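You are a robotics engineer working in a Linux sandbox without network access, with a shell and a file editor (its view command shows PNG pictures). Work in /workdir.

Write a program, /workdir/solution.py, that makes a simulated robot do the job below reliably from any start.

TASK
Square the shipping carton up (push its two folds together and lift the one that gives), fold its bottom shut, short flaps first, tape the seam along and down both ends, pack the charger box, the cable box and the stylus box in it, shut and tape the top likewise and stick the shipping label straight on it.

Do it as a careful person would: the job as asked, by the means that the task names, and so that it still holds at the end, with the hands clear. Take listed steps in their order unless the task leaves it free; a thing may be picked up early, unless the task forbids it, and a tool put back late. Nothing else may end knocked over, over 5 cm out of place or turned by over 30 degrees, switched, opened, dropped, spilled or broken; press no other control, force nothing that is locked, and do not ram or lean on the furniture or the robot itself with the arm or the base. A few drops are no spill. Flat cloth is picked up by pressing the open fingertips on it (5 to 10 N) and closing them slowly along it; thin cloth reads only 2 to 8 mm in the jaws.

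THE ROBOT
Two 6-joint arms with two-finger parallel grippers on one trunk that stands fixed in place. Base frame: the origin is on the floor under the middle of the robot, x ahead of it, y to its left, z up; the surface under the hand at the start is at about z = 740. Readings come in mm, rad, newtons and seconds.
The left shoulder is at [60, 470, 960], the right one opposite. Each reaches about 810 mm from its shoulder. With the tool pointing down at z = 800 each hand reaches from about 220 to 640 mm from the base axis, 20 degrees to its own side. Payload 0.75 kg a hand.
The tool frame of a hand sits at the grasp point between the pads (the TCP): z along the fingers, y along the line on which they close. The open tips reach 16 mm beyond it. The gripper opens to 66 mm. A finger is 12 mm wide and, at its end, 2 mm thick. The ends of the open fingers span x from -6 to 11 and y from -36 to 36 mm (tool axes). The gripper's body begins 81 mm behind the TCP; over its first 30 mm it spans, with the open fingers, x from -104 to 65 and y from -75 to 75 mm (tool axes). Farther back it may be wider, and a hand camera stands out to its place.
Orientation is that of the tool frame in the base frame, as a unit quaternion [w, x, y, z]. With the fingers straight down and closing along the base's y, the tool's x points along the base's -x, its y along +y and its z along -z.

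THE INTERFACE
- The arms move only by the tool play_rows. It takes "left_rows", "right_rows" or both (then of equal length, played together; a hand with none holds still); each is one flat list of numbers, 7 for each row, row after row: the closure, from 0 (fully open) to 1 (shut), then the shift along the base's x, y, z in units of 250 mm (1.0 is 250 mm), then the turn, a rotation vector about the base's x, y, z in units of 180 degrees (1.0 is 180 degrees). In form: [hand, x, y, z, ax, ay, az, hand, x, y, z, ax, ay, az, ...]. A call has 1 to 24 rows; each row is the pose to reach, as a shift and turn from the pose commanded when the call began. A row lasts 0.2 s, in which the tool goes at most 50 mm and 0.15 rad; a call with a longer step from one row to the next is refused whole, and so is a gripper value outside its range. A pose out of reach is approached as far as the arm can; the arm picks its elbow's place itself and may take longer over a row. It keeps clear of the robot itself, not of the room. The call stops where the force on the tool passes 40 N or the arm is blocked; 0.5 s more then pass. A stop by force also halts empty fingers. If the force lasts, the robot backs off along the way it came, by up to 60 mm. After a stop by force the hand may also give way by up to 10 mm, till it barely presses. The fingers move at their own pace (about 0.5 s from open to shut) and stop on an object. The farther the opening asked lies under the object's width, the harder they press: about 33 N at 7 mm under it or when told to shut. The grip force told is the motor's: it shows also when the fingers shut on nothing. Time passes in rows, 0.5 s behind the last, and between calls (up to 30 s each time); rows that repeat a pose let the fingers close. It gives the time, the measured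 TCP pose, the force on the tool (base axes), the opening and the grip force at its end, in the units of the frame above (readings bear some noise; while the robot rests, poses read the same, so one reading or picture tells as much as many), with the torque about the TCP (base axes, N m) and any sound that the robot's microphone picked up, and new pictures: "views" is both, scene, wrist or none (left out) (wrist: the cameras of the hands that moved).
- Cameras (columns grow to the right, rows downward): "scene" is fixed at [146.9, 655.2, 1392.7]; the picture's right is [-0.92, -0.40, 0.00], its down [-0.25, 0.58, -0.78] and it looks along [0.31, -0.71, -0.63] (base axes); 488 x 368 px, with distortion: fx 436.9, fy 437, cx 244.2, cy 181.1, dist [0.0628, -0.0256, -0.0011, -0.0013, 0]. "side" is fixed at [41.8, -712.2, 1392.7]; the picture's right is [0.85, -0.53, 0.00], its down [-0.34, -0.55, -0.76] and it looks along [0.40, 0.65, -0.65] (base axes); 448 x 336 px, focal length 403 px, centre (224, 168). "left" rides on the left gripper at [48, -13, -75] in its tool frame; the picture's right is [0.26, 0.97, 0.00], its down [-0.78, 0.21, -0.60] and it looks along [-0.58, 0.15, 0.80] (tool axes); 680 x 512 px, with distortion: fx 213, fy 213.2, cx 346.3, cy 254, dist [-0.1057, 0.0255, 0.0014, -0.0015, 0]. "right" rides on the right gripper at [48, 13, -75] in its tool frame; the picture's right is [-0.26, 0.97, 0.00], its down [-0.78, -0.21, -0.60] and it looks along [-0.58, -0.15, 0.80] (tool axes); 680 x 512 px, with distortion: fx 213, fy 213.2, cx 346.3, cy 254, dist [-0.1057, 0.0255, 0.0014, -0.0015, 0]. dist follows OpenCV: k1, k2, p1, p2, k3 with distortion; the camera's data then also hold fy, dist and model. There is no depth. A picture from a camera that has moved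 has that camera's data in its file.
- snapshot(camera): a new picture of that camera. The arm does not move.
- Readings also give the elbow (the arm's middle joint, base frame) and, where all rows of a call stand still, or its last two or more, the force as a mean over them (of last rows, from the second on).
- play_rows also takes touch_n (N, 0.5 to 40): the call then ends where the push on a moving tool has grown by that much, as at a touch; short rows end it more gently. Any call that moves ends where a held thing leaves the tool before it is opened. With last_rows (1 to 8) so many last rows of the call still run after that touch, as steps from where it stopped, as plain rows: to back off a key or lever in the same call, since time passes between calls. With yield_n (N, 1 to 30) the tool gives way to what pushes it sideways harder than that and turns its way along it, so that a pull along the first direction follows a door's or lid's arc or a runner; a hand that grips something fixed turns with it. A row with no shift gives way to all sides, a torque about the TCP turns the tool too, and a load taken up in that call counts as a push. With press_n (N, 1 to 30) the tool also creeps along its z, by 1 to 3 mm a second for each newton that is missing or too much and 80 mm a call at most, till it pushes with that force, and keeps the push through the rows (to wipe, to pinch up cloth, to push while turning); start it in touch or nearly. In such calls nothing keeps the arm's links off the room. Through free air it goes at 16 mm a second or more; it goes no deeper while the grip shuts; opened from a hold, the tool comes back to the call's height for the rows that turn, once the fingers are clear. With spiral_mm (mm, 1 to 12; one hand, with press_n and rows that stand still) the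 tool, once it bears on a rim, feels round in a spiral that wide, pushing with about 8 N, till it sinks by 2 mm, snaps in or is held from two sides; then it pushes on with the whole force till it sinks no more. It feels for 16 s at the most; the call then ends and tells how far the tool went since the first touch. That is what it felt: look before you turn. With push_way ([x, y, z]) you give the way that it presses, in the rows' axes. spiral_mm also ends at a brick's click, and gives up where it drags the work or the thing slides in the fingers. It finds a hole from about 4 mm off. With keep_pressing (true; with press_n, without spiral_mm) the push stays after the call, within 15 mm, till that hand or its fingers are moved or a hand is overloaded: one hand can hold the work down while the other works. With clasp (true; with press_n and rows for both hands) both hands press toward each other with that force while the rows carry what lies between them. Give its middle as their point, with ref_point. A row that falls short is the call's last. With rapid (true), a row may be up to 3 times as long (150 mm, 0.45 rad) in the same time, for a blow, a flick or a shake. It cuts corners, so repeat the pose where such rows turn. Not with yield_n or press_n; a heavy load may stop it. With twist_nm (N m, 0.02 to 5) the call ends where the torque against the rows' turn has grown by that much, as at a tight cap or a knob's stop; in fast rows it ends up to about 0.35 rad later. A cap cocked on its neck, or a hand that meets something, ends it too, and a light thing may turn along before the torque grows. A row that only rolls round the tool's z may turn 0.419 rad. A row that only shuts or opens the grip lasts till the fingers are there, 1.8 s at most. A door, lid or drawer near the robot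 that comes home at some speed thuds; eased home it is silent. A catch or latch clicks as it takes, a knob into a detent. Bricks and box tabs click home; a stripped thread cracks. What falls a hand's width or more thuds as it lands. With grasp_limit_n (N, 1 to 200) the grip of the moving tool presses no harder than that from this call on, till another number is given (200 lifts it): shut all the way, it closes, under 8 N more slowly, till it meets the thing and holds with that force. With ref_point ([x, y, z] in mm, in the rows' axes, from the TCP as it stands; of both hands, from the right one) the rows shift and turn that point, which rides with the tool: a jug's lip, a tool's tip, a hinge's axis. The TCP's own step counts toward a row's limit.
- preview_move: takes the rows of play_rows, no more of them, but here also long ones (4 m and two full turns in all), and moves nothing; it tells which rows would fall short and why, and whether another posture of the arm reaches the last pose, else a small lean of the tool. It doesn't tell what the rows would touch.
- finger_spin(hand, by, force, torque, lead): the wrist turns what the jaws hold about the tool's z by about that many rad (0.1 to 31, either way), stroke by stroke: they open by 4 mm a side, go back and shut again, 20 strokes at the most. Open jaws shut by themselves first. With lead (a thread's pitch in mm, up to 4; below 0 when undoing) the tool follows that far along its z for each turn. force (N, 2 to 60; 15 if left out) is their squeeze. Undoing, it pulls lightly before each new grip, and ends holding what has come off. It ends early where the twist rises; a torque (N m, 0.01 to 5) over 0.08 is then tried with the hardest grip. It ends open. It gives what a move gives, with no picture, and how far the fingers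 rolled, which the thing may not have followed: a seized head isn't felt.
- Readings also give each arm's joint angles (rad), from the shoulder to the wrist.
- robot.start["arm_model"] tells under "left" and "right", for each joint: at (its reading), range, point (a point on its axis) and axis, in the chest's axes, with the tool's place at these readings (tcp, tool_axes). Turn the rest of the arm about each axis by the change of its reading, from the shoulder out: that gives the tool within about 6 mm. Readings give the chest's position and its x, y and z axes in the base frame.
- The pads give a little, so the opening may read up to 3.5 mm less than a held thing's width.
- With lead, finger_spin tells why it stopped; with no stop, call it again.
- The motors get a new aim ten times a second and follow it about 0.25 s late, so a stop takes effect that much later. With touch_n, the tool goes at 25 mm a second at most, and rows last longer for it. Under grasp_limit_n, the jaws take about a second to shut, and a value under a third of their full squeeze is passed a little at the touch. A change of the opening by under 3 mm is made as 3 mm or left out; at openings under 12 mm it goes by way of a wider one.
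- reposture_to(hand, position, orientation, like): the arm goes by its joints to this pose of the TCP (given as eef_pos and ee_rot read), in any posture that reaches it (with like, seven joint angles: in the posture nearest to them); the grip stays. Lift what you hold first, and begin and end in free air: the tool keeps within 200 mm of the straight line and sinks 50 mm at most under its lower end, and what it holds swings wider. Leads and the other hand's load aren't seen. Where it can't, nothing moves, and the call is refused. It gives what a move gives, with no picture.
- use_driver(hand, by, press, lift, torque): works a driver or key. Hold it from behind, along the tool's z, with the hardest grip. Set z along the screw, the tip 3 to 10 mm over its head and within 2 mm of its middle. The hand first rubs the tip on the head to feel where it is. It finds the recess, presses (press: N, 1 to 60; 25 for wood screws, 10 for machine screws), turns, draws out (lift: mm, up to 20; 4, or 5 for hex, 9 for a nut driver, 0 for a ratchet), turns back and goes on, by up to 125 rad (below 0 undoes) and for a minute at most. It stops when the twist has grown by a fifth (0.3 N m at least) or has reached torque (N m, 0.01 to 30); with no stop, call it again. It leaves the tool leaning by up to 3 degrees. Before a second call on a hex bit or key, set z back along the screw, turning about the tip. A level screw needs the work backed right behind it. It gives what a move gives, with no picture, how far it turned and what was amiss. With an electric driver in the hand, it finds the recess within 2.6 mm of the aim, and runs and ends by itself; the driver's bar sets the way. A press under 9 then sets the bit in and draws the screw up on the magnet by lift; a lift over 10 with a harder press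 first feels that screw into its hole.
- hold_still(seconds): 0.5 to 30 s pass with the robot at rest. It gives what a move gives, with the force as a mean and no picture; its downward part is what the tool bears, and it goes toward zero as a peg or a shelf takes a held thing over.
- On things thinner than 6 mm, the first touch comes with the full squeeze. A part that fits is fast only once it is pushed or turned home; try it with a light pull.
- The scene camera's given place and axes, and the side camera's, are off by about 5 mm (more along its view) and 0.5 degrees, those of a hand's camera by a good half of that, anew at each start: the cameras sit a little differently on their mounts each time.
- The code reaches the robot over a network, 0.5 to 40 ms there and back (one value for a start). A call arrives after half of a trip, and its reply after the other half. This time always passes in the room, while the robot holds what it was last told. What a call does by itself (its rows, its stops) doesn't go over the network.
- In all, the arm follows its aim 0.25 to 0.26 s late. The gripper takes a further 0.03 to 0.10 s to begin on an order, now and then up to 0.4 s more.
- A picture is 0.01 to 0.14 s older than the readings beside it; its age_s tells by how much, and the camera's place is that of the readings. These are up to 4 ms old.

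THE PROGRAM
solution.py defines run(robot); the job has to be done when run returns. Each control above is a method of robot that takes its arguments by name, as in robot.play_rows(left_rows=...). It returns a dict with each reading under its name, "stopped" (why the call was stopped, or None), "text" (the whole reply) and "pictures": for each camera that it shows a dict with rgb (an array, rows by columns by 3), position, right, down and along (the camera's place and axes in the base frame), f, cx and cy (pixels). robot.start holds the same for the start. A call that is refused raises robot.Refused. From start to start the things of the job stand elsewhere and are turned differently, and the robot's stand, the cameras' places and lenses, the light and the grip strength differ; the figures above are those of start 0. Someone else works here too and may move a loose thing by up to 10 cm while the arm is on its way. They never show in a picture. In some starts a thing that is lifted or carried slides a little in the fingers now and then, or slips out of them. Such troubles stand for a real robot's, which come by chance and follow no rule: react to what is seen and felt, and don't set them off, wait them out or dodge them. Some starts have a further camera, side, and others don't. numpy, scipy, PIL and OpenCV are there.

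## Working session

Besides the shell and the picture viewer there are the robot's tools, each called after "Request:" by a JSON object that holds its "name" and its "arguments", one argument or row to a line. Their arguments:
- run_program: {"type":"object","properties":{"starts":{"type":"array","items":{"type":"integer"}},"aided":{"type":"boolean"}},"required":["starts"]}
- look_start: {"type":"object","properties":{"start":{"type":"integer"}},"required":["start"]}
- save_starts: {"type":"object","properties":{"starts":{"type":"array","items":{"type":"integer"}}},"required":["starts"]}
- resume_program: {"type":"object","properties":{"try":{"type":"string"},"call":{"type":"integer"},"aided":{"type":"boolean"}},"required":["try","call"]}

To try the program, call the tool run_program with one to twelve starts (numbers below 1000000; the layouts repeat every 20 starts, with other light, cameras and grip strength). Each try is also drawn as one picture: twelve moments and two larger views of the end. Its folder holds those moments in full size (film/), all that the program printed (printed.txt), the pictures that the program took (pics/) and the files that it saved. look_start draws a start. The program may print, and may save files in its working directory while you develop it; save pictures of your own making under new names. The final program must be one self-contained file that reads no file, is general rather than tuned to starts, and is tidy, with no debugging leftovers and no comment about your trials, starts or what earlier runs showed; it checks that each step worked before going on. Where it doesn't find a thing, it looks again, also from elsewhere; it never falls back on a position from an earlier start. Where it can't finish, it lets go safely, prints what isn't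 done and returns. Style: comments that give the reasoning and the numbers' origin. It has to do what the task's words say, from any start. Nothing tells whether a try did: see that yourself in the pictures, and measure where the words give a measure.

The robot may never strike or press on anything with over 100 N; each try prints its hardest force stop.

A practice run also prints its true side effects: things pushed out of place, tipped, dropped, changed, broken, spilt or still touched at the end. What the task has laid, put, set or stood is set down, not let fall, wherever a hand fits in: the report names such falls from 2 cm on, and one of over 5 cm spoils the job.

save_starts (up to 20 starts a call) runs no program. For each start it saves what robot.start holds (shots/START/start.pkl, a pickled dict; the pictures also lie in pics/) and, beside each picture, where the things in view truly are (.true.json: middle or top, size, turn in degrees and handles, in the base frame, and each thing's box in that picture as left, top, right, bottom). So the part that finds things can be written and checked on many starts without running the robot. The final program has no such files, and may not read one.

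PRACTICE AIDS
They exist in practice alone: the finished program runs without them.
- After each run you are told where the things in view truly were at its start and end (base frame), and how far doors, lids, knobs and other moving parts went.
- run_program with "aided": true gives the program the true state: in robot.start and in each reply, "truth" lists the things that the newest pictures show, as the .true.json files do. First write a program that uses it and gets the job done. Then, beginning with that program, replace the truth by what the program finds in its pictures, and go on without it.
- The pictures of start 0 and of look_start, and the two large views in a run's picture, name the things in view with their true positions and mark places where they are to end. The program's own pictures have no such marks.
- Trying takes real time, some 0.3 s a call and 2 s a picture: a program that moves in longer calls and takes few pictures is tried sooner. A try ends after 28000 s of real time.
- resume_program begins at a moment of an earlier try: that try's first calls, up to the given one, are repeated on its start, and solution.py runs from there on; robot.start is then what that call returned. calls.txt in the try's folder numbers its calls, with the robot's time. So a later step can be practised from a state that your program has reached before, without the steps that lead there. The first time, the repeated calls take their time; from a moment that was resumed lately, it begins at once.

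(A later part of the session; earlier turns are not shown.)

Request:
{"name": "run_program", "arguments": {
  "starts": [20,22,23,24,26,30,35],
  "aided": true
}}

```text
start 20: the program ran to its end; ended at 1832 s after 1064 calls; force stops 0; side effects: none; picture: runs/093_start20/film.png
truly, at the start (base frame, mm): shipping carton middle [375.0, -110.0, 742.0], turned -92.0 degrees; charger box middle [419.0, 226.0, 758.0], turned 76.0 degrees; shipping carton inside top [331.0, -108.0, 818.0], turned -92.0 degrees; cable box middle [403.0, 78.0, 752.0], turned -49.0 degrees; stylus box middle [281.0, 178.0, 751.0], turned -80.0 degrees; shipping label middle [585.0, 111.0, 815.0], turned -67.0 degrees; shipping carton back wall middle [369.0, -260.0, 751.0], turned to 178.0 degrees (shut 90.0, open 0.0); shipping carton back bottom flap middle [281.0, -257.0, 751.0], turned to 0.0 degrees (shut 90.0, open 0.0); shipping carton back top flap middle [458.0, -263.0, 751.0], turned to 0.0 degrees (shut 90.0, open 0.0); shipping carton left wall middle [377.0, -75.0, 748.0], turned to 2.0 degrees (shut 90.0, open 0.0); shipping carton front bottom flap middle [287.0, -107.0, 742.0], turned to 0.0 degrees (shut 90.0, open 0.0); shipping carton front top flap middle [464.0, -114.0, 742.0], turned to 0.0 degrees (shut 90.0, open 0.0); shipping carton left bottom flap middle [292.0, -72.0, 748.0], turned to 0.0 degrees (shut 90.0, open 0.0); shipping carton left top flap middle [461.0, -78.0, 748.0], turned to 0.0 degrees (shut 90.0, open 0.0); label feeder middle [609.0, 121.0, 777.0], turned -67.0 degrees; leaflet middle [772.0, -196.0, 873.0], turned -91.0 degrees
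truly, at the end (base frame, mm): shipping carton middle [449.0, -199.0, 792.0], turned -83.0 degrees; shipping label middle [342.0, -217.0, 845.0], turned -175.0 degrees; shipping carton right top flap middle [382.0, -285.0, 839.0], turned to 90.0 degrees (shut 90.0, open 0.0); shipping carton back top flap middle [336.0, -220.0, 843.0], turned to 90.3 degrees (shut 90.0, open 0.0); shipping carton right wall middle [388.0, -323.0, 792.0], turned to 87.4 degrees (shut 90.0, open 0.0); shipping carton front top flap middle [412.0, -204.0, 843.0], turned to 90.3 degrees (shut 90.0, open 0.0); shipping carton back wall middle [298.0, -225.0, 792.0], turned to 92.6 degrees (shut 90.0, open 0.0); shipping carton left top flap middle [366.0, -138.0, 839.0], turned to 90.7 degrees (shut 90.0, open 0.0); shipping carton left wall middle [359.0, -101.0, 792.0], turned to 87.4 degrees (shut 90.0, open 0.0)
truly, parts that move: shipping carton back wall turns from 90 (shut) to 0 (open) degrees: 178 at the start, 45.2 to 178 on the way, 92.6 at the end; shipping carton back bottom flap turns from 90 (shut) to 0 (open) degrees: 0 at the start, -1.8 to 90.4 on the way, 90.1 at the end; shipping carton back top flap turns from 90 (shut) to 0 (open) degrees: 0 at the start, -47.4 to 90.3 on the way, 90.3 at the end; shipping carton left wall turns from 90 (shut) to 0 (open) degrees: 2 at the start, 2 to 134.8 on the way, 87.4 at the end; shipping carton front bottom flap turns from 90 (shut) to 0 (open) degrees: 0 at the start, 0 to 90.4 on the way, 90.1 at the end; shipping carton front top flap turns from 90 (shut) to 0 (open) degrees: 0 at the start, -47.4 to 90.3 on the way, 90.3 at the end; shipping carton left bottom flap turns from 90 (shut) to 0 (open) degrees: 0 at the start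, 0 to 153.5 on the way, 89.7 at the end; shipping carton left top flap turns from 90 (shut) to 0 (open) degrees: 0 at the start, 0 to 150 on the way, 90.7 at the end

start 22: the program ran to its end; ended at 1948 s after 1128 calls; force stops 0; side effects: none; picture: runs/093_start22/film.png
truly, at the start (base frame, mm): shipping carton middle [378.0, -210.0, 742.0], turned -86.0 degrees; charger box middle [513.0, -29.0, 758.0], turned -168.0 degrees; shipping carton inside top [333.0, -214.0, 818.0], turned -86.0 degrees; cable box middle [337.0, 87.0, 752.0], turned 107.0 degrees; stylus box middle [270.0, 75.0, 751.0], turned -88.0 degrees; shipping label middle [485.0, 95.0, 815.0], turned -90.0 degrees; shipping carton back wall middle [389.0, -360.0, 751.0], turned to 178.0 degrees (shut 90.0, open 0.0); shipping carton back top flap middle [477.0, -353.0, 751.0], turned to 0.0 degrees (shut 90.0, open 0.0); shipping carton front top flap middle [466.0, -204.0, 742.0], turned to 0.0 degrees (shut 90.0, open 0.0); shipping carton right wall middle [391.0, -395.0, 744.0], turned to 2.0 degrees (shut 90.0, open 0.0); shipping carton left wall middle [375.0, -175.0, 748.0], turned to 2.0 degrees (shut 90.0, open 0.0); shipping carton right top flap middle [476.0, -389.0, 744.0], turned to -0.0 degrees (shut 90.0, open 0.0); shipping carton left top flap middle [460.0, -169.0, 748.0], turned to 0.0 degrees (shut 90.0, open 0.0); shipping carton back bottom flap middle [300.0, -366.0, 751.0], turned to 0.0 degrees (shut 90.0, open 0.0); label feeder middle [511.0, 95.0, 777.0], turned -90.0 degrees; shipping carton front bottom flap middle [289.0, -217.0, 742.0], turned to 0.0 degrees (shut 90.0, open 0.0)
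truly, at the end (base frame, mm): shipping carton middle [448.0, -205.0, 792.0], turned -81.0 degrees; shipping label middle [338.0, -221.0, 845.0], turned -172.0 degrees; shipping carton right top flap middle [383.0, -289.0, 837.0], turned to 92.9 degrees (shut 90.0, open 0.0); shipping carton back top flap middle [334.0, -222.0, 843.0], turned to 90.5 degrees (shut 90.0, open 0.0); shipping carton front top flap middle [410.0, -211.0, 843.0], turned to 90.4 degrees (shut 90.0, open 0.0); shipping carton right wall middle [389.0, -327.0, 792.0], turned to 90.2 degrees (shut 90.0, open 0.0); shipping carton back wall middle [296.0, -227.0, 792.0], turned to 89.8 degrees (shut 90.0, open 0.0); shipping carton left top flap middle [361.0, -143.0, 837.0], turned to 92.8 degrees (shut 90.0, open 0.0); shipping carton left wall middle [355.0, -106.0, 792.0], turned to 90.2 degrees (shut 90.0, open 0.0); red tape gun middle [411.0, -621.0, 769.0], turned 12.0 degrees
truly, parts that move: shipping carton back wall turns from 90 (shut) to 0 (open) degrees: 178 at the start, 45 to 178 on the way, 89.8 at the end; shipping carton back top flap turns from 90 (shut) to 0 (open) degrees: 0 at the start, -49.2 to 90.5 on the way, 90.5 at the end; shipping carton front top flap turns from 90 (shut) to 0 (open) degrees: 0 at the start, -44 to 90.5 on the way, 90.4 at the end; shipping carton right wall turns from 90 (shut) to 0 (open) degrees: 2 at the start, 2 to 135 on the way, 90.2 at the end; shipping carton left wall turns from 90 (shut) to 0 (open) degrees: 2 at the start, 2 to 135 on the way, 90.2 at the end; shipping carton right top flap turns from 90 (shut) to 0 (open) degrees: -0 at the start, -0 to 153.1 on the way, 92.9 at the end; shipping carton left top flap turns from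 90 (shut) to 0 (open) degrees: 0 at the start, 0 to 153 on the way, 92.8 at the end; shipping carton back bottom flap turns from 90 (shut) to 0 (open) degrees: 0 at the start, -2.8 to 90.6 on the way, 90 at the end

start 23: the program ran to its end; ended at 3414 s after 2000 calls; force stops 1, the hardest at 40 N; side effects: none; picture: runs/093_start23/film.png
truly, at the start (base frame, mm): shipping carton middle [452.0, -180.0, 742.0], turned -109.0 degrees; charger box middle [494.0, -3.0, 758.0], turned -95.0 degrees; shipping carton inside top [410.0, -166.0, 818.0], turned -109.0 degrees; cable box middle [555.0, 233.0, 752.0], turned 54.0 degrees; stylus box middle [392.0, 131.0, 751.0], turned -102.0 degrees; shipping label middle [624.0, 64.0, 815.0], turned -88.0 degrees; shipping carton left bottom flap middle [383.0, -120.0, 748.0], turned to 0.0 degrees (shut 90.0, open 0.0); shipping carton back bottom flap middle [320.0, -294.0, 751.0], turned to 0.0 degrees (shut 90.0, open 0.0); shipping carton front bottom flap middle [368.0, -152.0, 742.0], turned to 0.0 degrees (shut 90.0, open 0.0); shipping carton back wall middle [404.0, -323.0, 751.0], turned to 178.0 degrees (shut 90.0, open 0.0); shipping carton left wall middle [463.0, -147.0, 748.0], turned to 2.0 degrees (shut 90.0, open 0.0); shipping carton right bottom flap middle [313.0, -329.0, 744.0], turned to -0.0 degrees (shut 90.0, open 0.0); shipping carton right wall middle [393.0, -356.0, 744.0], turned to 2.0 degrees (shut 90.0, open 0.0); label feeder middle [650.0, 65.0, 777.0], turned -88.0 degrees; shipping carton back top flap middle [489.0, -351.0, 751.0], turned to 0.0 degrees (shut 90.0, open 0.0); shipping carton front top flap middle [536.0, -209.0, 742.0], turned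 to 0.0 degrees (shut 90.0, open 0.0)
truly, at the end (base frame, mm): shipping carton middle [326.0, -223.0, 792.0], turned 95.0 degrees; charger box middle [402.0, -212.0, 789.0], turned -174.0 degrees; shipping label middle [624.0, 64.0, 815.0], turned -88.0 degrees; shipping carton front top flap middle [356.0, -220.0, 867.0], turned to 51.5 degrees (shut 90.0, open 0.0); shipping carton left top flap middle [408.0, -289.0, 838.0], turned to 91.8 degrees (shut 90.0, open 0.0); shipping carton back top flap middle [449.0, -210.0, 867.0], turned to 51.3 degrees (shut 90.0, open 0.0); shipping carton left wall middle [412.0, -327.0, 792.0], turned to 89.1 degrees (shut 90.0, open 0.0); shipping carton right top flap middle [397.0, -142.0, 838.0], turned to 91.1 degrees (shut 90.0, open 0.0); shipping carton left bottom flap middle [408.0, -289.0, 746.0], turned to 89.8 degrees (shut 90.0, open 0.0); shipping carton back wall middle [479.0, -208.0, 792.0], turned to 90.9 degrees (shut 90.0, open 0.0); shipping carton back bottom flap middle [441.0, -211.0, 742.0], turned to 90.1 degrees (shut 90.0, open 0.0); shipping carton right wall middle [393.0, -104.0, 792.0], turned to 89.1 degrees (shut 90.0, open 0.0); shipping carton right bottom flap middle [397.0, -142.0, 746.0], turned to 89.8 degrees (shut 90.0, open 0.0)
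truly, parts that move: shipping carton left bottom flap turns from 90 (shut) to 0 (open) degrees: 0 at the start, 0 to 153.2 on the way, 89.8 at the end; shipping carton back bottom flap turns from 90 (shut) to 0 (open) degrees: 0 at the start, -30.2 to 90.5 on the way, 90.1 at the end; shipping carton front bottom flap turns from 90 (shut) to 0 (open) degrees: 0 at the start, 0 to 90.5 on the way, 90.1 at the end; shipping carton back wall turns from 90 (shut) to 0 (open) degrees: 178 at the start, 45.5 to 178 on the way, 90.9 at the end; shipping carton left wall turns from 90 (shut) to 0 (open) degrees: 2 at the start, 2 to 134.5 on the way, 89.1 at the end; shipping carton right bottom flap turns from 90 (shut) to 0 (open) degrees: -0 at the start, -0 to 155.1 on the way, 89.8 at the end; shipping carton right wall turns from 90 (shut) to 0 (open) degrees: 2 at the start, 2 to 134.5 on the way, 89.1 at the end; shipping carton back top flap turns from 90 (shut) to 0 (open) degrees: 0 at the start, -44.8 to 90.4 on the way, 51.3 at the end
GAVE UP at taping the top

start 24: the program ran to its end; ended at 3030 s after 1892 calls; force stops 0; side effects: none; picture: runs/093_start24/film.png
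truly, at the start (base frame, mm): shipping carton middle [375.0, -175.0, 742.0], turned -90.0 degrees; charger box middle [357.0, 4.0, 758.0], turned -106.0 degrees; shipping carton inside top [330.0, -175.0, 818.0], turned -90.0 degrees; cable box middle [392.0, 135.0, 752.0], turned 107.0 degrees; stylus box middle [252.0, 113.0, 751.0], turned -85.0 degrees; shipping label middle [485.0, 95.0, 815.0], turned -90.0 degrees; shipping carton left wall middle [375.0, -140.0, 748.0], turned to 2.0 degrees (shut 90.0, open 0.0); shipping carton left bottom flap middle [290.0, -140.0, 748.0], turned to 0.0 degrees (shut 90.0, open 0.0); shipping carton front bottom flap middle [286.0, -175.0, 742.0], turned to 0.0 degrees (shut 90.0, open 0.0); shipping carton left top flap middle [460.0, -140.0, 748.0], turned to 0.0 degrees (shut 90.0, open 0.0); shipping carton back wall middle [375.0, -325.0, 751.0], turned to 178.0 degrees (shut 90.0, open 0.0); shipping carton front top flap middle [464.0, -175.0, 742.0], turned to 0.0 degrees (shut 90.0, open 0.0); shipping carton back bottom flap middle [286.0, -325.0, 751.0], turned to 0.0 degrees (shut 90.0, open 0.0); shipping carton back top flap middle [464.0, -325.0, 751.0], turned to 0.0 degrees (shut 90.0, open 0.0); shipping carton right wall middle [375.0, -360.0, 744.0], turned to 2.0 degrees (shut 90.0, open 0.0); shipping carton right bottom flap middle [290.0, -360.0, 744.0], turned to -0.0 degrees (shut 90.0, open 0.0)
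truly, at the end (base frame, mm): shipping carton middle [306.0, -226.0, 792.0], turned 101.0 degrees; shipping label middle [351.0, -218.0, 845.0], turned -169.0 degrees; shipping carton left top flap middle [396.0, -284.0, 839.0], turned to 90.8 degrees (shut 90.0, open 0.0); shipping carton front top flap middle [344.0, -218.0, 843.0], turned to 90.4 degrees (shut 90.0, open 0.0); shipping carton left wall middle [403.0, -321.0, 792.0], turned to 90.0 degrees (shut 90.0, open 0.0); shipping carton back top flap middle [420.0, -204.0, 843.0], turned to 90.3 degrees (shut 90.0, open 0.0); shipping carton right top flap middle [368.0, -139.0, 839.0], turned to 90.5 degrees (shut 90.0, open 0.0); shipping carton back wall middle [457.0, -197.0, 792.0], turned to 90.0 degrees (shut 90.0, open 0.0); red tape gun middle [394.0, -587.0, 769.0], turned 9.0 degrees; shipping carton right wall middle [361.0, -101.0, 792.0], turned to 90.0 degrees (shut 90.0, open 0.0)
truly, parts that move: shipping carton left wall turns from 90 (shut) to 0 (open) degrees: 2 at the start, 2 to 135 on the way, 90 at the end; shipping carton left bottom flap turns from 90 (shut) to 0 (open) degrees: 0 at the start, 0 to 155.1 on the way, 89.8 at the end; shipping carton front bottom flap turns from 90 (shut) to 0 (open) degrees: 0 at the start, 0 to 90.5 on the way, 90.1 at the end; shipping carton left top flap turns from 90 (shut) to 0 (open) degrees: 0 at the start, 0 to 149.9 on the way, 90.8 at the end; shipping carton back wall turns from 90 (shut) to 0 (open) degrees: 178 at the start, 45 to 178 on the way, 90 at the end; shipping carton front top flap turns from 90 (shut) to 0 (open) degrees: 0 at the start, -46.7 to 90.4 on the way, 90.4 at the end; shipping carton back bottom flap turns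 from 90 (shut) to 0 (open) degrees: 0 at the start, -1.8 to 90.5 on the way, 90 at the end; shipping carton back top flap turns from 90 (shut) to 0 (open) degrees: 0 at the start, -44.8 to 90.4 on the way, 90.3 at the end

start 26: the program ran to its end; ended at 1736 s after 1005 calls; force stops 0; side effects: none; picture: runs/093_start26/film.png
truly, at the start (base frame, mm): charger box middle [461.0, -119.0, 758.0], turned -162.0 degrees; shipping carton inside top [430.0, -275.0, 818.0], turned -90.0 degrees; cable box middle [495.0, 139.0, 752.0], turned 20.0 degrees; stylus box middle [425.0, 32.0, 751.0], turned 161.0 degrees; shipping label middle [585.0, -5.0, 815.0], turned -90.0 degrees; shipping carton back bottom flap middle [386.0, -425.0, 751.0], turned to 0.0 degrees (shut 90.0, open 0.0); shipping carton back wall middle [475.0, -425.0, 751.0], turned to 178.0 degrees (shut 90.0, open 0.0); shipping carton front bottom flap middle [386.0, -275.0, 742.0], turned to 0.0 degrees (shut 90.0, open 0.0); shipping carton left bottom flap middle [390.0, -240.0, 748.0], turned to 0.0 degrees (shut 90.0, open 0.0); shipping carton left wall middle [475.0, -240.0, 748.0], turned to 2.0 degrees (shut 90.0, open 0.0); shipping carton right bottom flap middle [390.0, -460.0, 744.0], turned to -0.0 degrees (shut 90.0, open 0.0); shipping carton right wall middle [475.0, -460.0, 744.0], turned to 2.0 degrees (shut 90.0, open 0.0); shipping carton back top flap middle [564.0, -425.0, 751.0], turned to 0.0 degrees (shut 90.0, open 0.0); shipping carton front top flap middle [564.0, -275.0, 742.0], turned to 0.0 degrees (shut 90.0, open 0.0); shipping carton left top flap middle [560.0, -240.0, 748.0], turned to 0.0 degrees (shut 90.0, open 0.0); shipping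 carton right top flap middle [560.0, -460.0, 744.0], turned to -0.0 degrees (shut 90.0, open 0.0)
truly, at the end (base frame, mm): shipping carton middle [467.0, -204.0, 792.0], turned -81.0 degrees; shipping label middle [361.0, -223.0, 845.0], turned -174.0 degrees; shipping carton right top flap middle [402.0, -293.0, 839.0], turned to 90.1 degrees (shut 90.0, open 0.0); shipping carton back top flap middle [354.0, -230.0, 843.0], turned to 90.3 degrees (shut 90.0, open 0.0); shipping carton front top flap middle [429.0, -211.0, 843.0], turned to 90.3 degrees (shut 90.0, open 0.0); shipping carton right wall middle [410.0, -331.0, 792.0], turned to 87.4 degrees (shut 90.0, open 0.0); shipping carton back wall middle [316.0, -236.0, 792.0], turned to 92.6 degrees (shut 90.0, open 0.0); shipping carton left top flap middle [381.0, -147.0, 838.0], turned to 91.1 degrees (shut 90.0, open 0.0); shipping carton left wall middle [373.0, -110.0, 792.0], turned to 87.4 degrees (shut 90.0, open 0.0)
truly, parts that move: shipping carton back bottom flap turns from 90 (shut) to 0 (open) degrees: 0 at the start, -1.8 to 90.4 on the way, 90 at the end; shipping carton back wall turns from 90 (shut) to 0 (open) degrees: 178 at the start, 45 to 178 on the way, 92.6 at the end; shipping carton front bottom flap turns from 90 (shut) to 0 (open) degrees: 0 at the start, 0 to 90.4 on the way, 90.2 at the end; shipping carton left bottom flap turns from 90 (shut) to 0 (open) degrees: 0 at the start, 0 to 153.4 on the way, 89.7 at the end; shipping carton left wall turns from 90 (shut) to 0 (open) degrees: 2 at the start, 2 to 135 on the way, 87.4 at the end; shipping carton right bottom flap turns from 90 (shut) to 0 (open) degrees: -0 at the start, -0 to 155.2 on the way, 89.8 at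 the end; shipping carton right wall turns from 90 (shut) to 0 (open) degrees: 2 at the start, 2 to 135 on the way, 87.4 at the end; shipping carton back top flap turns from 90 (shut) to 0 (open) degrees: 0 at the start, -42.2 to 90.3 on the way, 90.3 at the end

start 30: the program ran to its end; ended at 1804 s after 1057 calls; force stops 0; side effects: none; picture: runs/093_start30/film.png
truly, at the start (base frame, mm): shipping carton middle [421.0, -165.0, 742.0], turned -53.0 degrees; charger box middle [355.0, 132.0, 758.0], turned 119.0 degrees; shipping carton inside top [385.0, -191.0, 818.0], turned -53.0 degrees; cable box middle [607.0, -70.0, 752.0], turned -26.0 degrees; stylus box middle [341.0, 28.0, 751.0], turned -165.0 degrees; shipping label middle [562.0, 54.0, 815.0], turned -85.0 degrees; shipping carton left bottom flap middle [332.0, -187.0, 748.0], turned to 0.0 degrees (shut 90.0, open 0.0); shipping carton front bottom flap middle [350.0, -218.0, 742.0], turned to 0.0 degrees (shut 90.0, open 0.0); shipping carton left wall middle [400.0, -136.0, 748.0], turned to 2.0 degrees (shut 90.0, open 0.0); shipping carton back bottom flap middle [439.0, -338.0, 751.0], turned to 0.0 degrees (shut 90.0, open 0.0); shipping carton back wall middle [510.0, -285.0, 751.0], turned to 178.0 degrees (shut 90.0, open 0.0); shipping carton left top flap middle [468.0, -86.0, 748.0], turned to 0.0 degrees (shut 90.0, open 0.0); shipping carton front top flap middle [492.0, -112.0, 742.0], turned to 0.0 degrees (shut 90.0, open 0.0); shipping carton right bottom flap middle [463.0, -364.0, 744.0], turned to -0.0 degrees (shut 90.0, open 0.0); shipping carton right wall middle [531.0, -313.0, 744.0], turned to 2.0 degrees (shut 90.0, open 0.0);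 shipping carton back top flap middle [582.0, -232.0, 751.0], turned to 0.0 degrees (shut 90.0, open 0.0)
truly, at the end (base frame, mm): shipping carton middle [447.0, -200.0, 792.0], turned -81.0 degrees; shipping label middle [341.0, -215.0, 845.0], turned -171.0 degrees; shipping carton right top flap middle [381.0, -286.0, 838.0], turned to 91.2 degrees (shut 90.0, open 0.0); shipping carton back top flap middle [333.0, -221.0, 843.0], turned to 90.4 degrees (shut 90.0, open 0.0); shipping carton front top flap middle [409.0, -205.0, 843.0], turned to 90.3 degrees (shut 90.0, open 0.0); shipping carton right wall middle [388.0, -324.0, 792.0], turned to 88.4 degrees (shut 90.0, open 0.0); shipping carton back wall middle [296.0, -227.0, 792.0], turned to 91.6 degrees (shut 90.0, open 0.0); shipping carton left top flap middle [361.0, -140.0, 838.0], turned to 91.8 degrees (shut 90.0, open 0.0); shipping carton left wall middle [354.0, -103.0, 792.0], turned to 88.4 degrees (shut 90.0, open 0.0)
truly, parts that move: shipping carton left bottom flap turns from 90 (shut) to 0 (open) degrees: 0 at the start, 0 to 156.3 on the way, 89.8 at the end; shipping carton front bottom flap turns from 90 (shut) to 0 (open) degrees: 0 at the start, 0 to 90.5 on the way, 90.1 at the end; shipping carton left wall turns from 90 (shut) to 0 (open) degrees: 2 at the start, 2 to 134.7 on the way, 88.4 at the end; shipping carton back bottom flap turns from 90 (shut) to 0 (open) degrees: 0 at the start, -1.7 to 90.5 on the way, 90.1 at the end; shipping carton back wall turns from 90 (shut) to 0 (open) degrees: 178 at the start, 45.3 to 178 on the way, 91.6 at the end; shipping carton left top flap turns from 90 (shut) to 0 (open) degrees: 0 at the start, 0 to 152.4 on the way, 91.8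 at the end; shipping carton front top flap turns from 90 (shut) to 0 (open) degrees: 0 at the start, -45.1 to 90.4 on the way, 90.3 at the end; shipping carton right bottom flap turns from 90 (shut) to 0 (open) degrees: -0 at the start, -0 to 157.6 on the way, 89.8 at the end

start 35: the program ran to its end; ended at 1054 s after 620 calls; force stops 0; side effects: none; picture: runs/093_start35/film.png
truly, at the start (base frame, mm): shipping carton middle [395.0, -259.0, 742.0], turned -108.0 degrees; charger box middle [386.0, -58.0, 758.0], turned -7.0 degrees; shipping carton inside top [353.0, -245.0, 818.0], turned -108.0 degrees; cable box middle [320.0, 160.0, 752.0], turned -34.0 degrees; stylus box middle [220.0, 25.0, 751.0], turned -88.0 degrees; shipping label middle [435.0, 45.0, 815.0], turned -90.0 degrees; shipping carton back wall middle [349.0, -401.0, 751.0], turned to 178.0 degrees (shut 90.0, open 0.0); shipping carton back bottom flap middle [264.0, -373.0, 751.0], turned to 0.0 degrees (shut 90.0, open 0.0); shipping carton right wall middle [338.0, -435.0, 744.0], turned to 2.0 degrees (shut 90.0, open 0.0); shipping carton back top flap middle [433.0, -429.0, 751.0], turned to 0.0 degrees (shut 90.0, open 0.0); shipping carton right bottom flap middle [257.0, -408.0, 744.0], turned to -0.0 degrees (shut 90.0, open 0.0); shipping carton front bottom flap middle [311.0, -231.0, 742.0], turned to 0.0 degrees (shut 90.0, open 0.0); shipping carton left wall middle [406.0, -225.0, 748.0], turned to 2.0 degrees (shut 90.0, open 0.0); shipping carton left bottom flap middle [326.0, -199.0, 748.0], turned to 0.0 degrees (shut 90.0, open 0.0); shipping carton right top flap middle [418.0, -461.0, 744.0], turned to -0.0 degrees (shut 90.0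, open 0.0); shipping carton front top flap middle [480.0, -286.0, 742.0], turned to 0.0 degrees (shut 90.0, open 0.0)
truly, at the end (base frame, mm): shipping carton middle [317.0, -221.0, 792.0], turned 102.0 degrees; charger box middle [296.0, 264.0, 758.0], turned -180.0 degrees; shipping carton inside top [392.0, -206.0, 748.0], turned 102.0 degrees; cable box middle [320.0, 160.0, 752.0], turned -34.0 degrees; stylus box middle [220.0, 25.0, 751.0], turned -88.0 degrees; shipping label middle [433.0, 48.0, 815.0], turned -92.0 degrees; shipping carton left top flap middle [413.0, -308.0, 877.0], turned to 9.3 degrees (shut 90.0, open 0.0); shipping carton front top flap middle [302.0, -224.0, 878.0], turned to -23.5 degrees (shut 90.0, open 0.0); shipping carton left wall middle [415.0, -314.0, 792.0], turned to 88.8 degrees (shut 90.0, open 0.0); shipping carton back top flap middle [482.0, -184.0, 878.0], turned to -23.4 degrees (shut 90.0, open 0.0); shipping carton right top flap middle [369.0, -94.0, 877.0], turned to -0.6 degrees (shut 90.0, open 0.0); shipping carton left bottom flap middle [406.0, -277.0, 747.0], turned to 91.7 degrees (shut 90.0, open 0.0); shipping carton back wall middle [467.0, -187.0, 792.0], turned to 91.2 degrees (shut 90.0, open 0.0); shipping carton front bottom flap middle [354.0, -214.0, 742.0], turned to 90.4 degrees (shut 90.0, open 0.0); red tape gun middle [347.0, -640.0, 769.0], turned 11.0 degrees; shipping carton back bottom flap middle [430.0, -195.0, 742.0], turned to 90.4 degrees (shut 90.0, open 0.0)
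truly, parts that move: shipping carton back wall turns from 90 (shut) to 0 (open) degrees: 178 at the start, 45 to 178 on the way, 91.2 at the end; shipping carton back bottom flap turns from 90 (shut) to 0 (open) degrees: 0 at the start, -12.8 to 90.5 on the way, 90.4 at the end; shipping carton right wall turns from 90 (shut) to 0 (open) degrees: 2 at the start, 2 to 135 on the way, 88.8 at the end; shipping carton back top flap turns from 90 (shut) to 0 (open) degrees: 0 at the start, -46.7 to 8.7 on the way, -23.4 at the end; shipping carton right bottom flap turns from 90 (shut) to 0 (open) degrees: -0 at the start, -0 to 155.7 on the way, 92.2 at the end; shipping carton front bottom flap turns from 90 (shut) to 0 (open) degrees: 0 at the start, 0 to 90.5 on the way, 90.4 at the end; shipping carton left wall turns from 90 (shut) to 0 (open) degrees: 2 at the start, 2 to 135 on the way, 88.8 at the end; shipping carton left bottom flap turns from 90 (shut) to 0 (open) degrees: 0 at the start, 0 to 156.1 on the way, 91.7 at the end
GAVE UP at packing
```

```bash
cd /workdir && ./ot runs/093_start23 runs/093_start35 2>&1 | cut -c1-260 | head -80
```

```text
#### runs/093_start23
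2:  #157 STOP stopped in row 6 (right hand): the force on the tool passed its limit at 40 N (the readings are from after the stop); the commanded pose is now the measured on
2: #157 TROUBLE Failed('a move was stopped (stopped in row 6 (right hand): the force on the tool passed its limit at 40 N (the readings are from after the stop); the command
3:  #222 STOP stopped in row 1 (right hand): the held thing left the tool; the commanded pose is now the measured one
[4 gaps [-165..165] n34] [4 gaps [45..165] n14] [4 gaps [-165..-45] n13] [4 gaps [-165..-45] n13] 4:  #461 STOP stopped in row 22 (right hand): the held thing left the tool; the commanded pose is now the measured one
4: #461 TROUBLE Failed('a move was stopped (stopped in row 22 (right hand): the held thing left the tool; the commanded pose is now the measured one)') tape:2269 lay_strip:2
[4 gaps []..[] n0] 4: #584 TROUBLE Failed('the tape gun is not found') tidy_gun:2123 take_gun:2062 seek_gun:1381 seek:1288
4: #697 TROUBLE Failed('the tape gun is not found') tidy_gun:2123 take_gun:2062 seek_gun:1381 seek:1288
4: #810 TROUBLE Failed('the tape gun is not found') tidy_gun:2123 take_gun:2062 seek_gun:1381 seek:1288
8:  #1132 STOP stopped in row 1 (right hand): the held thing left the tool; the commanded pose is now the measured one
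[9 gaps [-145..145] n30] 9: #1243 TROUBLE Failed('the tape gun is not found') tape:2269 lay_strip:2202 take_gun:2062 seek_gun:1381 seek:1288
[9 gaps [-145..145] n30] 9: #1360 TROUBLE Failed('the tape gun is not found') tape:2269 lay_strip:2202 take_gun:2062 seek_gun:1381 seek:1288
[9 gaps [-145..145] n30] 9: #1477 TROUBLE Failed('the tape gun is not found') tape:2269 lay_strip:2202 take_gun:2062 seek_gun:1381 seek:1288
[9 gaps [-145..145] n30] 9: #1594 TROUBLE Failed('the tape gun is not found') tape:2269 lay_strip:2202 take_gun:2062 seek_gun:1381 seek:1288
[9 gaps [-145..145] n30] 9: #1711 TROUBLE Failed('the tape gun is not found') tape:2269 lay_strip:2202 take_gun:2062 seek_gun:1381 seek:1288
[9 gaps [-155..155] n32] 9: #1828 TROUBLE Failed('the tape gun is not found') tape:2269 lay_strip:2202 take_gun:2062 seek_gun:1381 seek:1288
[9 gaps [-145..155] n31] 9: #1945 TROUBLE Failed('the tape gun is not found') tape:2269 lay_strip:2202 take_gun:2062 seek_gun:1381 seek:1288

#### runs/093_start35
[4 gaps [-165..165] n34] [4 gaps [65..165] n12] [4 gaps [-165..-65] n11] [4 gaps [-165..-65] n11] [4 gaps []..[] n0] 7: #524 TROUBLE Failed('no hand can bring the stylus box') pack:1567
7: #539 TROUBLE Failed('no hand can bring the stylus box') pack:1567
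7: #554 TROUBLE Failed('no hand can bring the stylus box') pack:1567
7: #569 TROUBLE Failed('no hand can bring the stylus box') pack:1567
7: #584 TROUBLE Failed('no hand can bring the stylus box') pack:1567
7: #599 TROUBLE Failed('no hand can bring the stylus box') pack:1567
7: #614 TROUBLE Failed('no hand can bring the stylus box') pack:1567
```

```bash
cd /workdir && ls && wc -l src/*.py && cat ot && ls runs/093_start23 | head -30
```

```text
cal1.pkl
cal1.py
cal2.py
clean.py
dev.py
ed.py
exp
go
gt.py
hist.py
lay.py
layouts.pkl
ld.py
mk.sh
mk20
mock.py
mont.py
o
oo
ot
pics
pv
runs
shots
solution.py
src
st14.pkl
start0
sv.py
tr.py
v
   170 src/10_geom.py
   332 src/20_motion.py
   215 src/30_view.py
   140 src/40_calibrate.py
    79 src/45_carton.py
   208 src/50_see.py
    77 src/55_see_carton.py
    45 src/56_see_held.py
   158 src/58_sight.py
   146 src/60_boxes.py
   432 src/70_form.py
   271 src/80_tape.py
   107 src/85_label.py
   191 src/90_run.py
  2571 total
#!/bin/bash
# ot RUN... : troubles only
cd /workdir; for D in "$@"; do echo "#### $D"; grep -h "^==\|TROUBLE\|STOP\|gaps\|EXC\|Error" $D/out.txt | grep -v "held thing left the tool; \?$" | sed 's/work_at:[0-9]* //; s/ g:[0-9]*//g; s/  */ /g' | awk '/^==/{s=$2; next} /gaps/{n=NF-1; if($0~/\[\]/)n=0; printf "[%s gaps %s..%s n%d] ",s,$2 ($2=="["?$3:""),$NF,n; next} {print s": "substr($0,1,170)}'; echo; done
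calls.txt
data.pkl
film
film.png
log.pkl
out.txt
pics
printed.txt
solution.py
state_1109.pkl
state_1184.pkl
state_148.pkl
state_168.pkl
state_255.pkl
state_72.pkl
state_864.pkl
state_917.pkl
state_929.pkl
```

```bash
cd /workdir && cat src/80_tape.py
```

```text
# ----------------------------------------------------------------- the taping
# The gun's frame, as it lies: origin in the middle of its outline, x toward the roller, z up.

ROLLER, HANDLE = vec(142, -50, 0), vec(-73, -17.5, 0)
GUN_BALLS = np.array([(38, 10, 0, 60), (143, -47, -12, 14), (143, -47, 12, 14), (100, -20, 0, 30),
                      (-140, -17, 0, 20), (-110, -17, 0, 20), (-80, -17, 0, 20)], float)
TOP, END = RIM[FAR] + BOARD / 2, LONG / 2 + BOARD
# The gun can turn about the line between the fingertips. The arm reaches the whole track with the gun
# upright and the fingers leaning 40 to 60 degrees from it.
LEAN = 50
OVERLAP = 20        # mm beyond the seam's middle at which a strip begins


def raised(gun, elevation, lean, roll=0, grip=HANDLE):
    """The tool at the handle of a gun that is raised about its roller's end."""
    return gun @ tipped(at(turn(EY, elevation, (150, 0, -29)), grip), 0, 90 - lean, roll, CONTACT)


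def lean_of(hold):
    return np.degrees(np.arctan2(hold[0, 0], hold[2, 0]))


def leaning(lean):
    """The gun in the tool's frame."""
    return inv(raised(np.eye(4), 90, lean)) @ turn(EY, 90, (150, 0, -29))


def set_hold(job, hold):
    job.hold = hold
    job.rig.arms["right"].load = np.c_[at(hold, GUN_BALLS[:, :3]), GUN_BALLS[:, 3]]


def hanging_place(job):
    return vec(job.site[0, 3] - 10, -520, TABLE + 310)


def lifting_runs(job):
    """Down to the handle and up about the roller's end, so that a gun that slips falls back to its place.
    One that lies on its back is taken with the hand turned round, which comes to the same hold once it hangs."""
    roll = 180 * (job.gun[2, 2] < 0)
    gun = job.gun @ turn(EX, roll, HANDLE)
    runs = [[moved(raised(gun, elevation, lean * elevation, roll), z * EZ)
             for elevation, z in ((0, 90), (0, 28), (0, 0), (20, 0), (40, 0), (60, 0), (60, 100))] for lean in (0.4, 0.1)]
    # Where a fall has left it pointing out of reach, the handle is drawn up toward the shoulder and the roller trails.
    hold = runs[0][2]
    return runs + [runs[0][:3] + [moved(hold, 80 * EZ), pose(hanging_place(job), hold[:3, :3])]]


def gun_astray(job):
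    return "gun" not in job.rig.things or np.any(np.array(gap(job.gun, job.gun_place)) > (25, 0.25))


def take_gun(job):
    """Grip the handle from above and lift it; the gun turns in the fingers till it hangs."""
    rig, skip, fallen = job.rig, ("gun", "table"), gun_astray(job)
    rig.grip({"right": 66 if fallen else 50}, grasp_limit_n=FIRM)
    if fallen:
        seek_gun(job)
    for _ in range(5):
        runs = lifting_runs(job)
        k = rig.approach("right", runs[:2] if rig.best("right", runs[:2], skip)[2] > -5 else runs, skip, -5)
        if sight_gun(job):
            # The second look comes at the last moment, with the fingertips just over the handle.
            rig.move({"right": lifting_runs(job)[k][1]})
            rig.settle("right")
            if sight_gun(job):
                break
        if not fallen:
            # Someone else has moved it, so that is its place now.
            job.gun_place = job.gun
    else:
        raise Failed("the tape gun does not lie still")
    run = lifting_runs(job)[k]
    rig.move({"right": run[2]}, 60)
    rig.settle("right")
    rig.grip({"right": 0})
    del rig.things["gun"]
    set_hold(job, leaning(0))
    rig.move({"right": run[3:]})
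    hang(job)


def hang(job):
    """Tilt the hand and ease the grip by stages, so that the gun sinks toward plumb without swinging through.
    At 10 N it stops some 10 degrees short; at 7 N it would slide."""
    rig, wanted = job.rig, LEAN - 8 * job.carton.turned
    tilt = wanted + 7
    for _ in range(6):
        tool = tipped(hanging_place(job), 0, 90 - tilt, 0, CONTACT)
        rig.travel("right", rig.arms["right"].solve(tool, False))
        for limit in (22, 15, 10.5, FIRM):
            rig.grip({"right": 0}, rest=2, grasp_limit_n=limit)
        set_hold(job, leaning(tilt - 10))
        sight_hold(job)
        lack = wanted - lean_of(job.hold)
        if abs(lack) < 10:
            return
        tilt = np.clip(tilt + 0.7 * lack, 20, 80)
    raise Failed("the tape gun does not hang right")


def return_gun(job):
    rig = job.rig
    grip = HANDLE + EX * (at(inv(job.hold), CONTACT) - HANDLE)
    run = [raised(job.gun_place, *step, 0, grip) for step in ((70, 60), (60, 54), (45, 42), (30, 28), (15, 12), (5, 3), (0, 0))]
    run.insert(0, moved(run[0], 50 * EZ))
    rig.move({"right": [tipped((job.site[0, 3] + 10, -500, TABLE + 330), 0, 90 - LEAN, 0, CONTACT), run[0]]})
    rig.settle("right")
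    rig.move({"right": run[1:]}, 70)
    rig.grip({"right": 50})
    rig.arms["right"].load = NO_LOAD
    job.put_gun(job.gun_place)
    rig.move({"right": moved(run[-1], 90 * EZ)})
    sight_gun(job)


def tidy_gun(job):
    if gun_astray(job):
        take_gun(job)
        return_gun(job)
    if gun_astray(job):
        raise Failed("the tape gun is not at its place")


def track(job, y, z, tilt):
    """The tool pose that has the roller's axle over the seam at y, z above the top; the tape trails to the left.
    At tilt 0 the gun is upright; more leans its handle to the right."""
    return (job.carton.frame @ shift(0, y, TOP + z) @ turn(EX, tilt) @ pose(rot=np.column_stack([-EZ, EY, EX]))
            @ pose(-ROLLER) @ inv(job.hold))


def roller_at(job):
    return at(inv(job.carton.frame) @ job.rig.arms["right"].tool @ job.hold, ROLLER) - TOP * EZ


def heard(job, sound):
    return sound in (job.rig.reply.get("heard") or "")


def roll(job, steps, speed=45):
    """Go through (y, z, tilt) steps; True if tape was heard coming off the roll."""
    job.rig.move({"right": [track(job, *step) for step in steps]}, speed)
    watch_gun(job, steps[-1])
    return heard(job, "rip")


def steer(job, y, z, tilt):
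    """Bring the roller, free of the carton, to a place: the gun has play in the fingers and the tape pulls.
    Gives what has to be added to the command."""
    extra = np.zeros(3)
    for _ in range(4):
        job.rig.move({"right": moved(track(job, y, z, tilt), job.carton.frame[:3, :3] @ extra)}, 80)
        sight_hold(job)
        watch_gun(job, ('steer', y, z, tilt))
        lack = vec(0, y, z) - roller_at(job)
        if np.abs(lack).max() < 4:
            break
        extra += job.carton.frame[:3, :3].T @ (job.rig.arms["right"].goal[:3, 3] - job.rig.arms["right"].tool[:3, 3]) - extra
    return extra


def hold_flaps(job):
    """The left hand's open fingertips press both long flaps shut, near the left end."""
    rig = job.rig
    runs = [[job.carton.frame @ tipped((0, 80, TOP + z), -90, dip, roll_) for z in (75, 0)]
            for dip in (40, 45) for roll_ in (0, 180)]
    rig.grip({"left": 66})
    shut = runs[rig.approach("left", runs, ("carton", "flaps"))][1]
    # The wrist is soft: 22 mm of overlap make about 10 N.
    rig.move({"left": moved(shut, -22 * EZ)}, 60)
    job.carton.flaps[UPPER_FLAPS, [NEAR, FAR]] = 90
    job.set_carton(job.carton)


def along_top(job, start, tilt):
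    """The tape's drag keeps the roller some 30 mm behind the hand, so the last stretch goes by sight."""
    roll(job, np.linspace((start, -4, tilt), (-END + 4, -4, 10), 4)[1:])
    sight_hold(job)
    roll(job, [(-END - 2, -4, 10)])


def down_right_end(job):
    roll(job, [(-END - 10, 18, 15), *np.linspace((-END - 24, 14, 25), (-END - 26, 4, 78), 7)], 80)
    _, dy, dz = steer(job, -END - 21, -4, 78)
    roll(job, [(-END + 2 + dy, -4 + dz, 78)])
    roll(job, [(-END + 2 + dy, -50 + dz, 78)])
    # The tape parts when the gun is tipped and drawn away.
    for away in (130, 170, 210):
        roll(job, [(-END - away, -45, 40)], 70)
        if heard(job, "snap"):
            break
    roll(job, [(-END - 110, 60, 20)], 100)


def lay_strip(job):
    """One strip from beyond the middle to the right end and down it, while the left hand holds flaps and carton."""
    park(job.rig, "left")
    take_gun(job)
    # The gun hides much, so the earlier sighting may have to do.
    with contextlib.suppress(Failed):
        sight_carton(job, ["left"])
    hold_flaps(job)
    roll(job, [(-END - 60, 90, 25), (OVERLAP, 45, 36)], 120)
    steer(job, OVERLAP, 30, 36)
    roll(job, [(OVERLAP, -4, 36)])
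    along_top(job, OVERLAP, 36)
    down_right_end(job)
    job.carton.taped, job.carton.flaps[UPPER_FLAPS] = True, 90
    let_go(job)
    return_gun(job)


def spinning_runs(way, side, hand):
    """Runs in which a shut fingertip pushes a wall, off its middle, while the carton turns through these frames.
    The left hand can't follow its corner to the far side, so its tip slides to the wall's middle on the way."""
    lever, steps = np.sign(yaw_of(inv(way[0]) @ way[-1])) * (SPAN[side] / 2 - 16), []
    for frame, out, up in [(way[0], 14, 50), (way[0], 14, 0), *((f, 0, 0) for f in way), (way[-1], 14, 0), (way[-1], 14, 50)]:
        wall = Carton(frame).wall(side)
        # Along the robot's x the hands stand steeper, to keep clear of its platform and of the leaflet.
        across = np.clip(wrap(yaw_of(wall) + 90 * SIDE[hand]) / 90, 0, 1)
        heading, dip = (-85 + 43 * across, 42 + 13 * across) if hand == "left" else (90 + 50 * across, 60 + 26 * across)
        y = 15 + (lever - 15) * across if hand == "left" and lever < 0 else lever
        steps.append((at(wall, (BOARD / 2 + 2 + out, y, RIM[side] - 14 + up)), heading, dip))
    return [[tipped(*step, roll_, (2, 0, 14)) for step in steps] for roll_ in (0, 90, -90, 180)]


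def spin_by(job, angle):
    """Turn the shut carton with a fingertip of each hand, on opposite walls. The tips slide, so they can shift it only
    square to these walls; but that direction turns with it, and so its middle is steered back to the site as well."""
    rig, carton = job.rig, job.carton
    facing = [yaw_of(carton.wall(side)) % 360 for side in range(4)]
    side = np.argmin(np.abs(np.subtract(facing, 165 if angle < 0 else 100)))
    # The left hand's wall may come to face left, but not away from the robot.
    angle = max(angle, 95 - facing[side]) if angle < 0 else angle
    yaws = np.linspace(0, angle, 10)
    normals = np.array([(carton.wall(side) @ turn(EZ, yaw))[:3, 0] for yaw in yaws]) * np.sqrt(abs(angle) / 90)
    gain = np.linalg.solve(normals.T @ normals + np.eye(3), (job.site - carton.frame)[:3, 3] * (1, 1, 0))
    shifts = np.cumsum(normals * (normals @ gain)[:, None], 0)
    way = [moved(carton.frame @ turn(EZ, yaw), d - shifts[0]) for yaw, d in zip(yaws, shifts)]
    rig.grip({"left": 0, "right": 0})
    runs = {hand: spinning_runs(way, (side + 2 * k) % 4, hand) for k, hand in enumerate(HANDS)}
    runs = {hand: options[rig.approach(hand, options, ("carton", "flaps", "arm"))] for hand, options in runs.items()}
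    rig.move({hand: run[1] for hand, run in runs.items()})
    rig.settle(*HANDS)
    job.expect(carton.moved_to(way[-1]))
    rig.move({hand: run[2:-2] for hand, run in runs.items()}, 60); cs(job.carton,'spun',job.carton.turned)
    rig.move({hand: run[-2:] for hand, run in runs.items()})


def tape(job):
    """The arm can press the roller only on the right end wall. So two strips are laid, which overlap in the middle,
    and the carton is turned round between them. This goes on till the pictures show no gap."""
    for _ in range(12):
        gaps = tape_gaps(job, sight_carton(job)); print('   gaps', gaps)
        carton = job.carton
        if len(gaps) and gaps.min() > 0 and abs(yaw_of(inv(job.site) @ carton.frame)) < 30:
            carton.frame, carton.flaps, gaps = carton.frame @ turn(EZ, 180), np.roll(carton.flaps, 2, 1), -gaps
        # The hands reach round it clockwise only, and a few degrees back.
        lack = wrap(yaw_of(inv(carton.frame) @ job.site) + 150) - 150
        if carton.taped and abs(lack) > 7:
            if "gun" in job.rig.things and clearance(np.c_[carton.frame[None, :3, 3], 145], job.rig.things["gun"]) < 0:
                tidy_gun(job)
            spin_by(job, lack)
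        elif len(gaps):
            lay_strip(job)
        else:
            # The work can go on even if a gun that has fallen can't be put back.
            return work_at(job, "putting the tape gun back", tidy_gun, 3)
    raise Failed("the tape has gaps")
```

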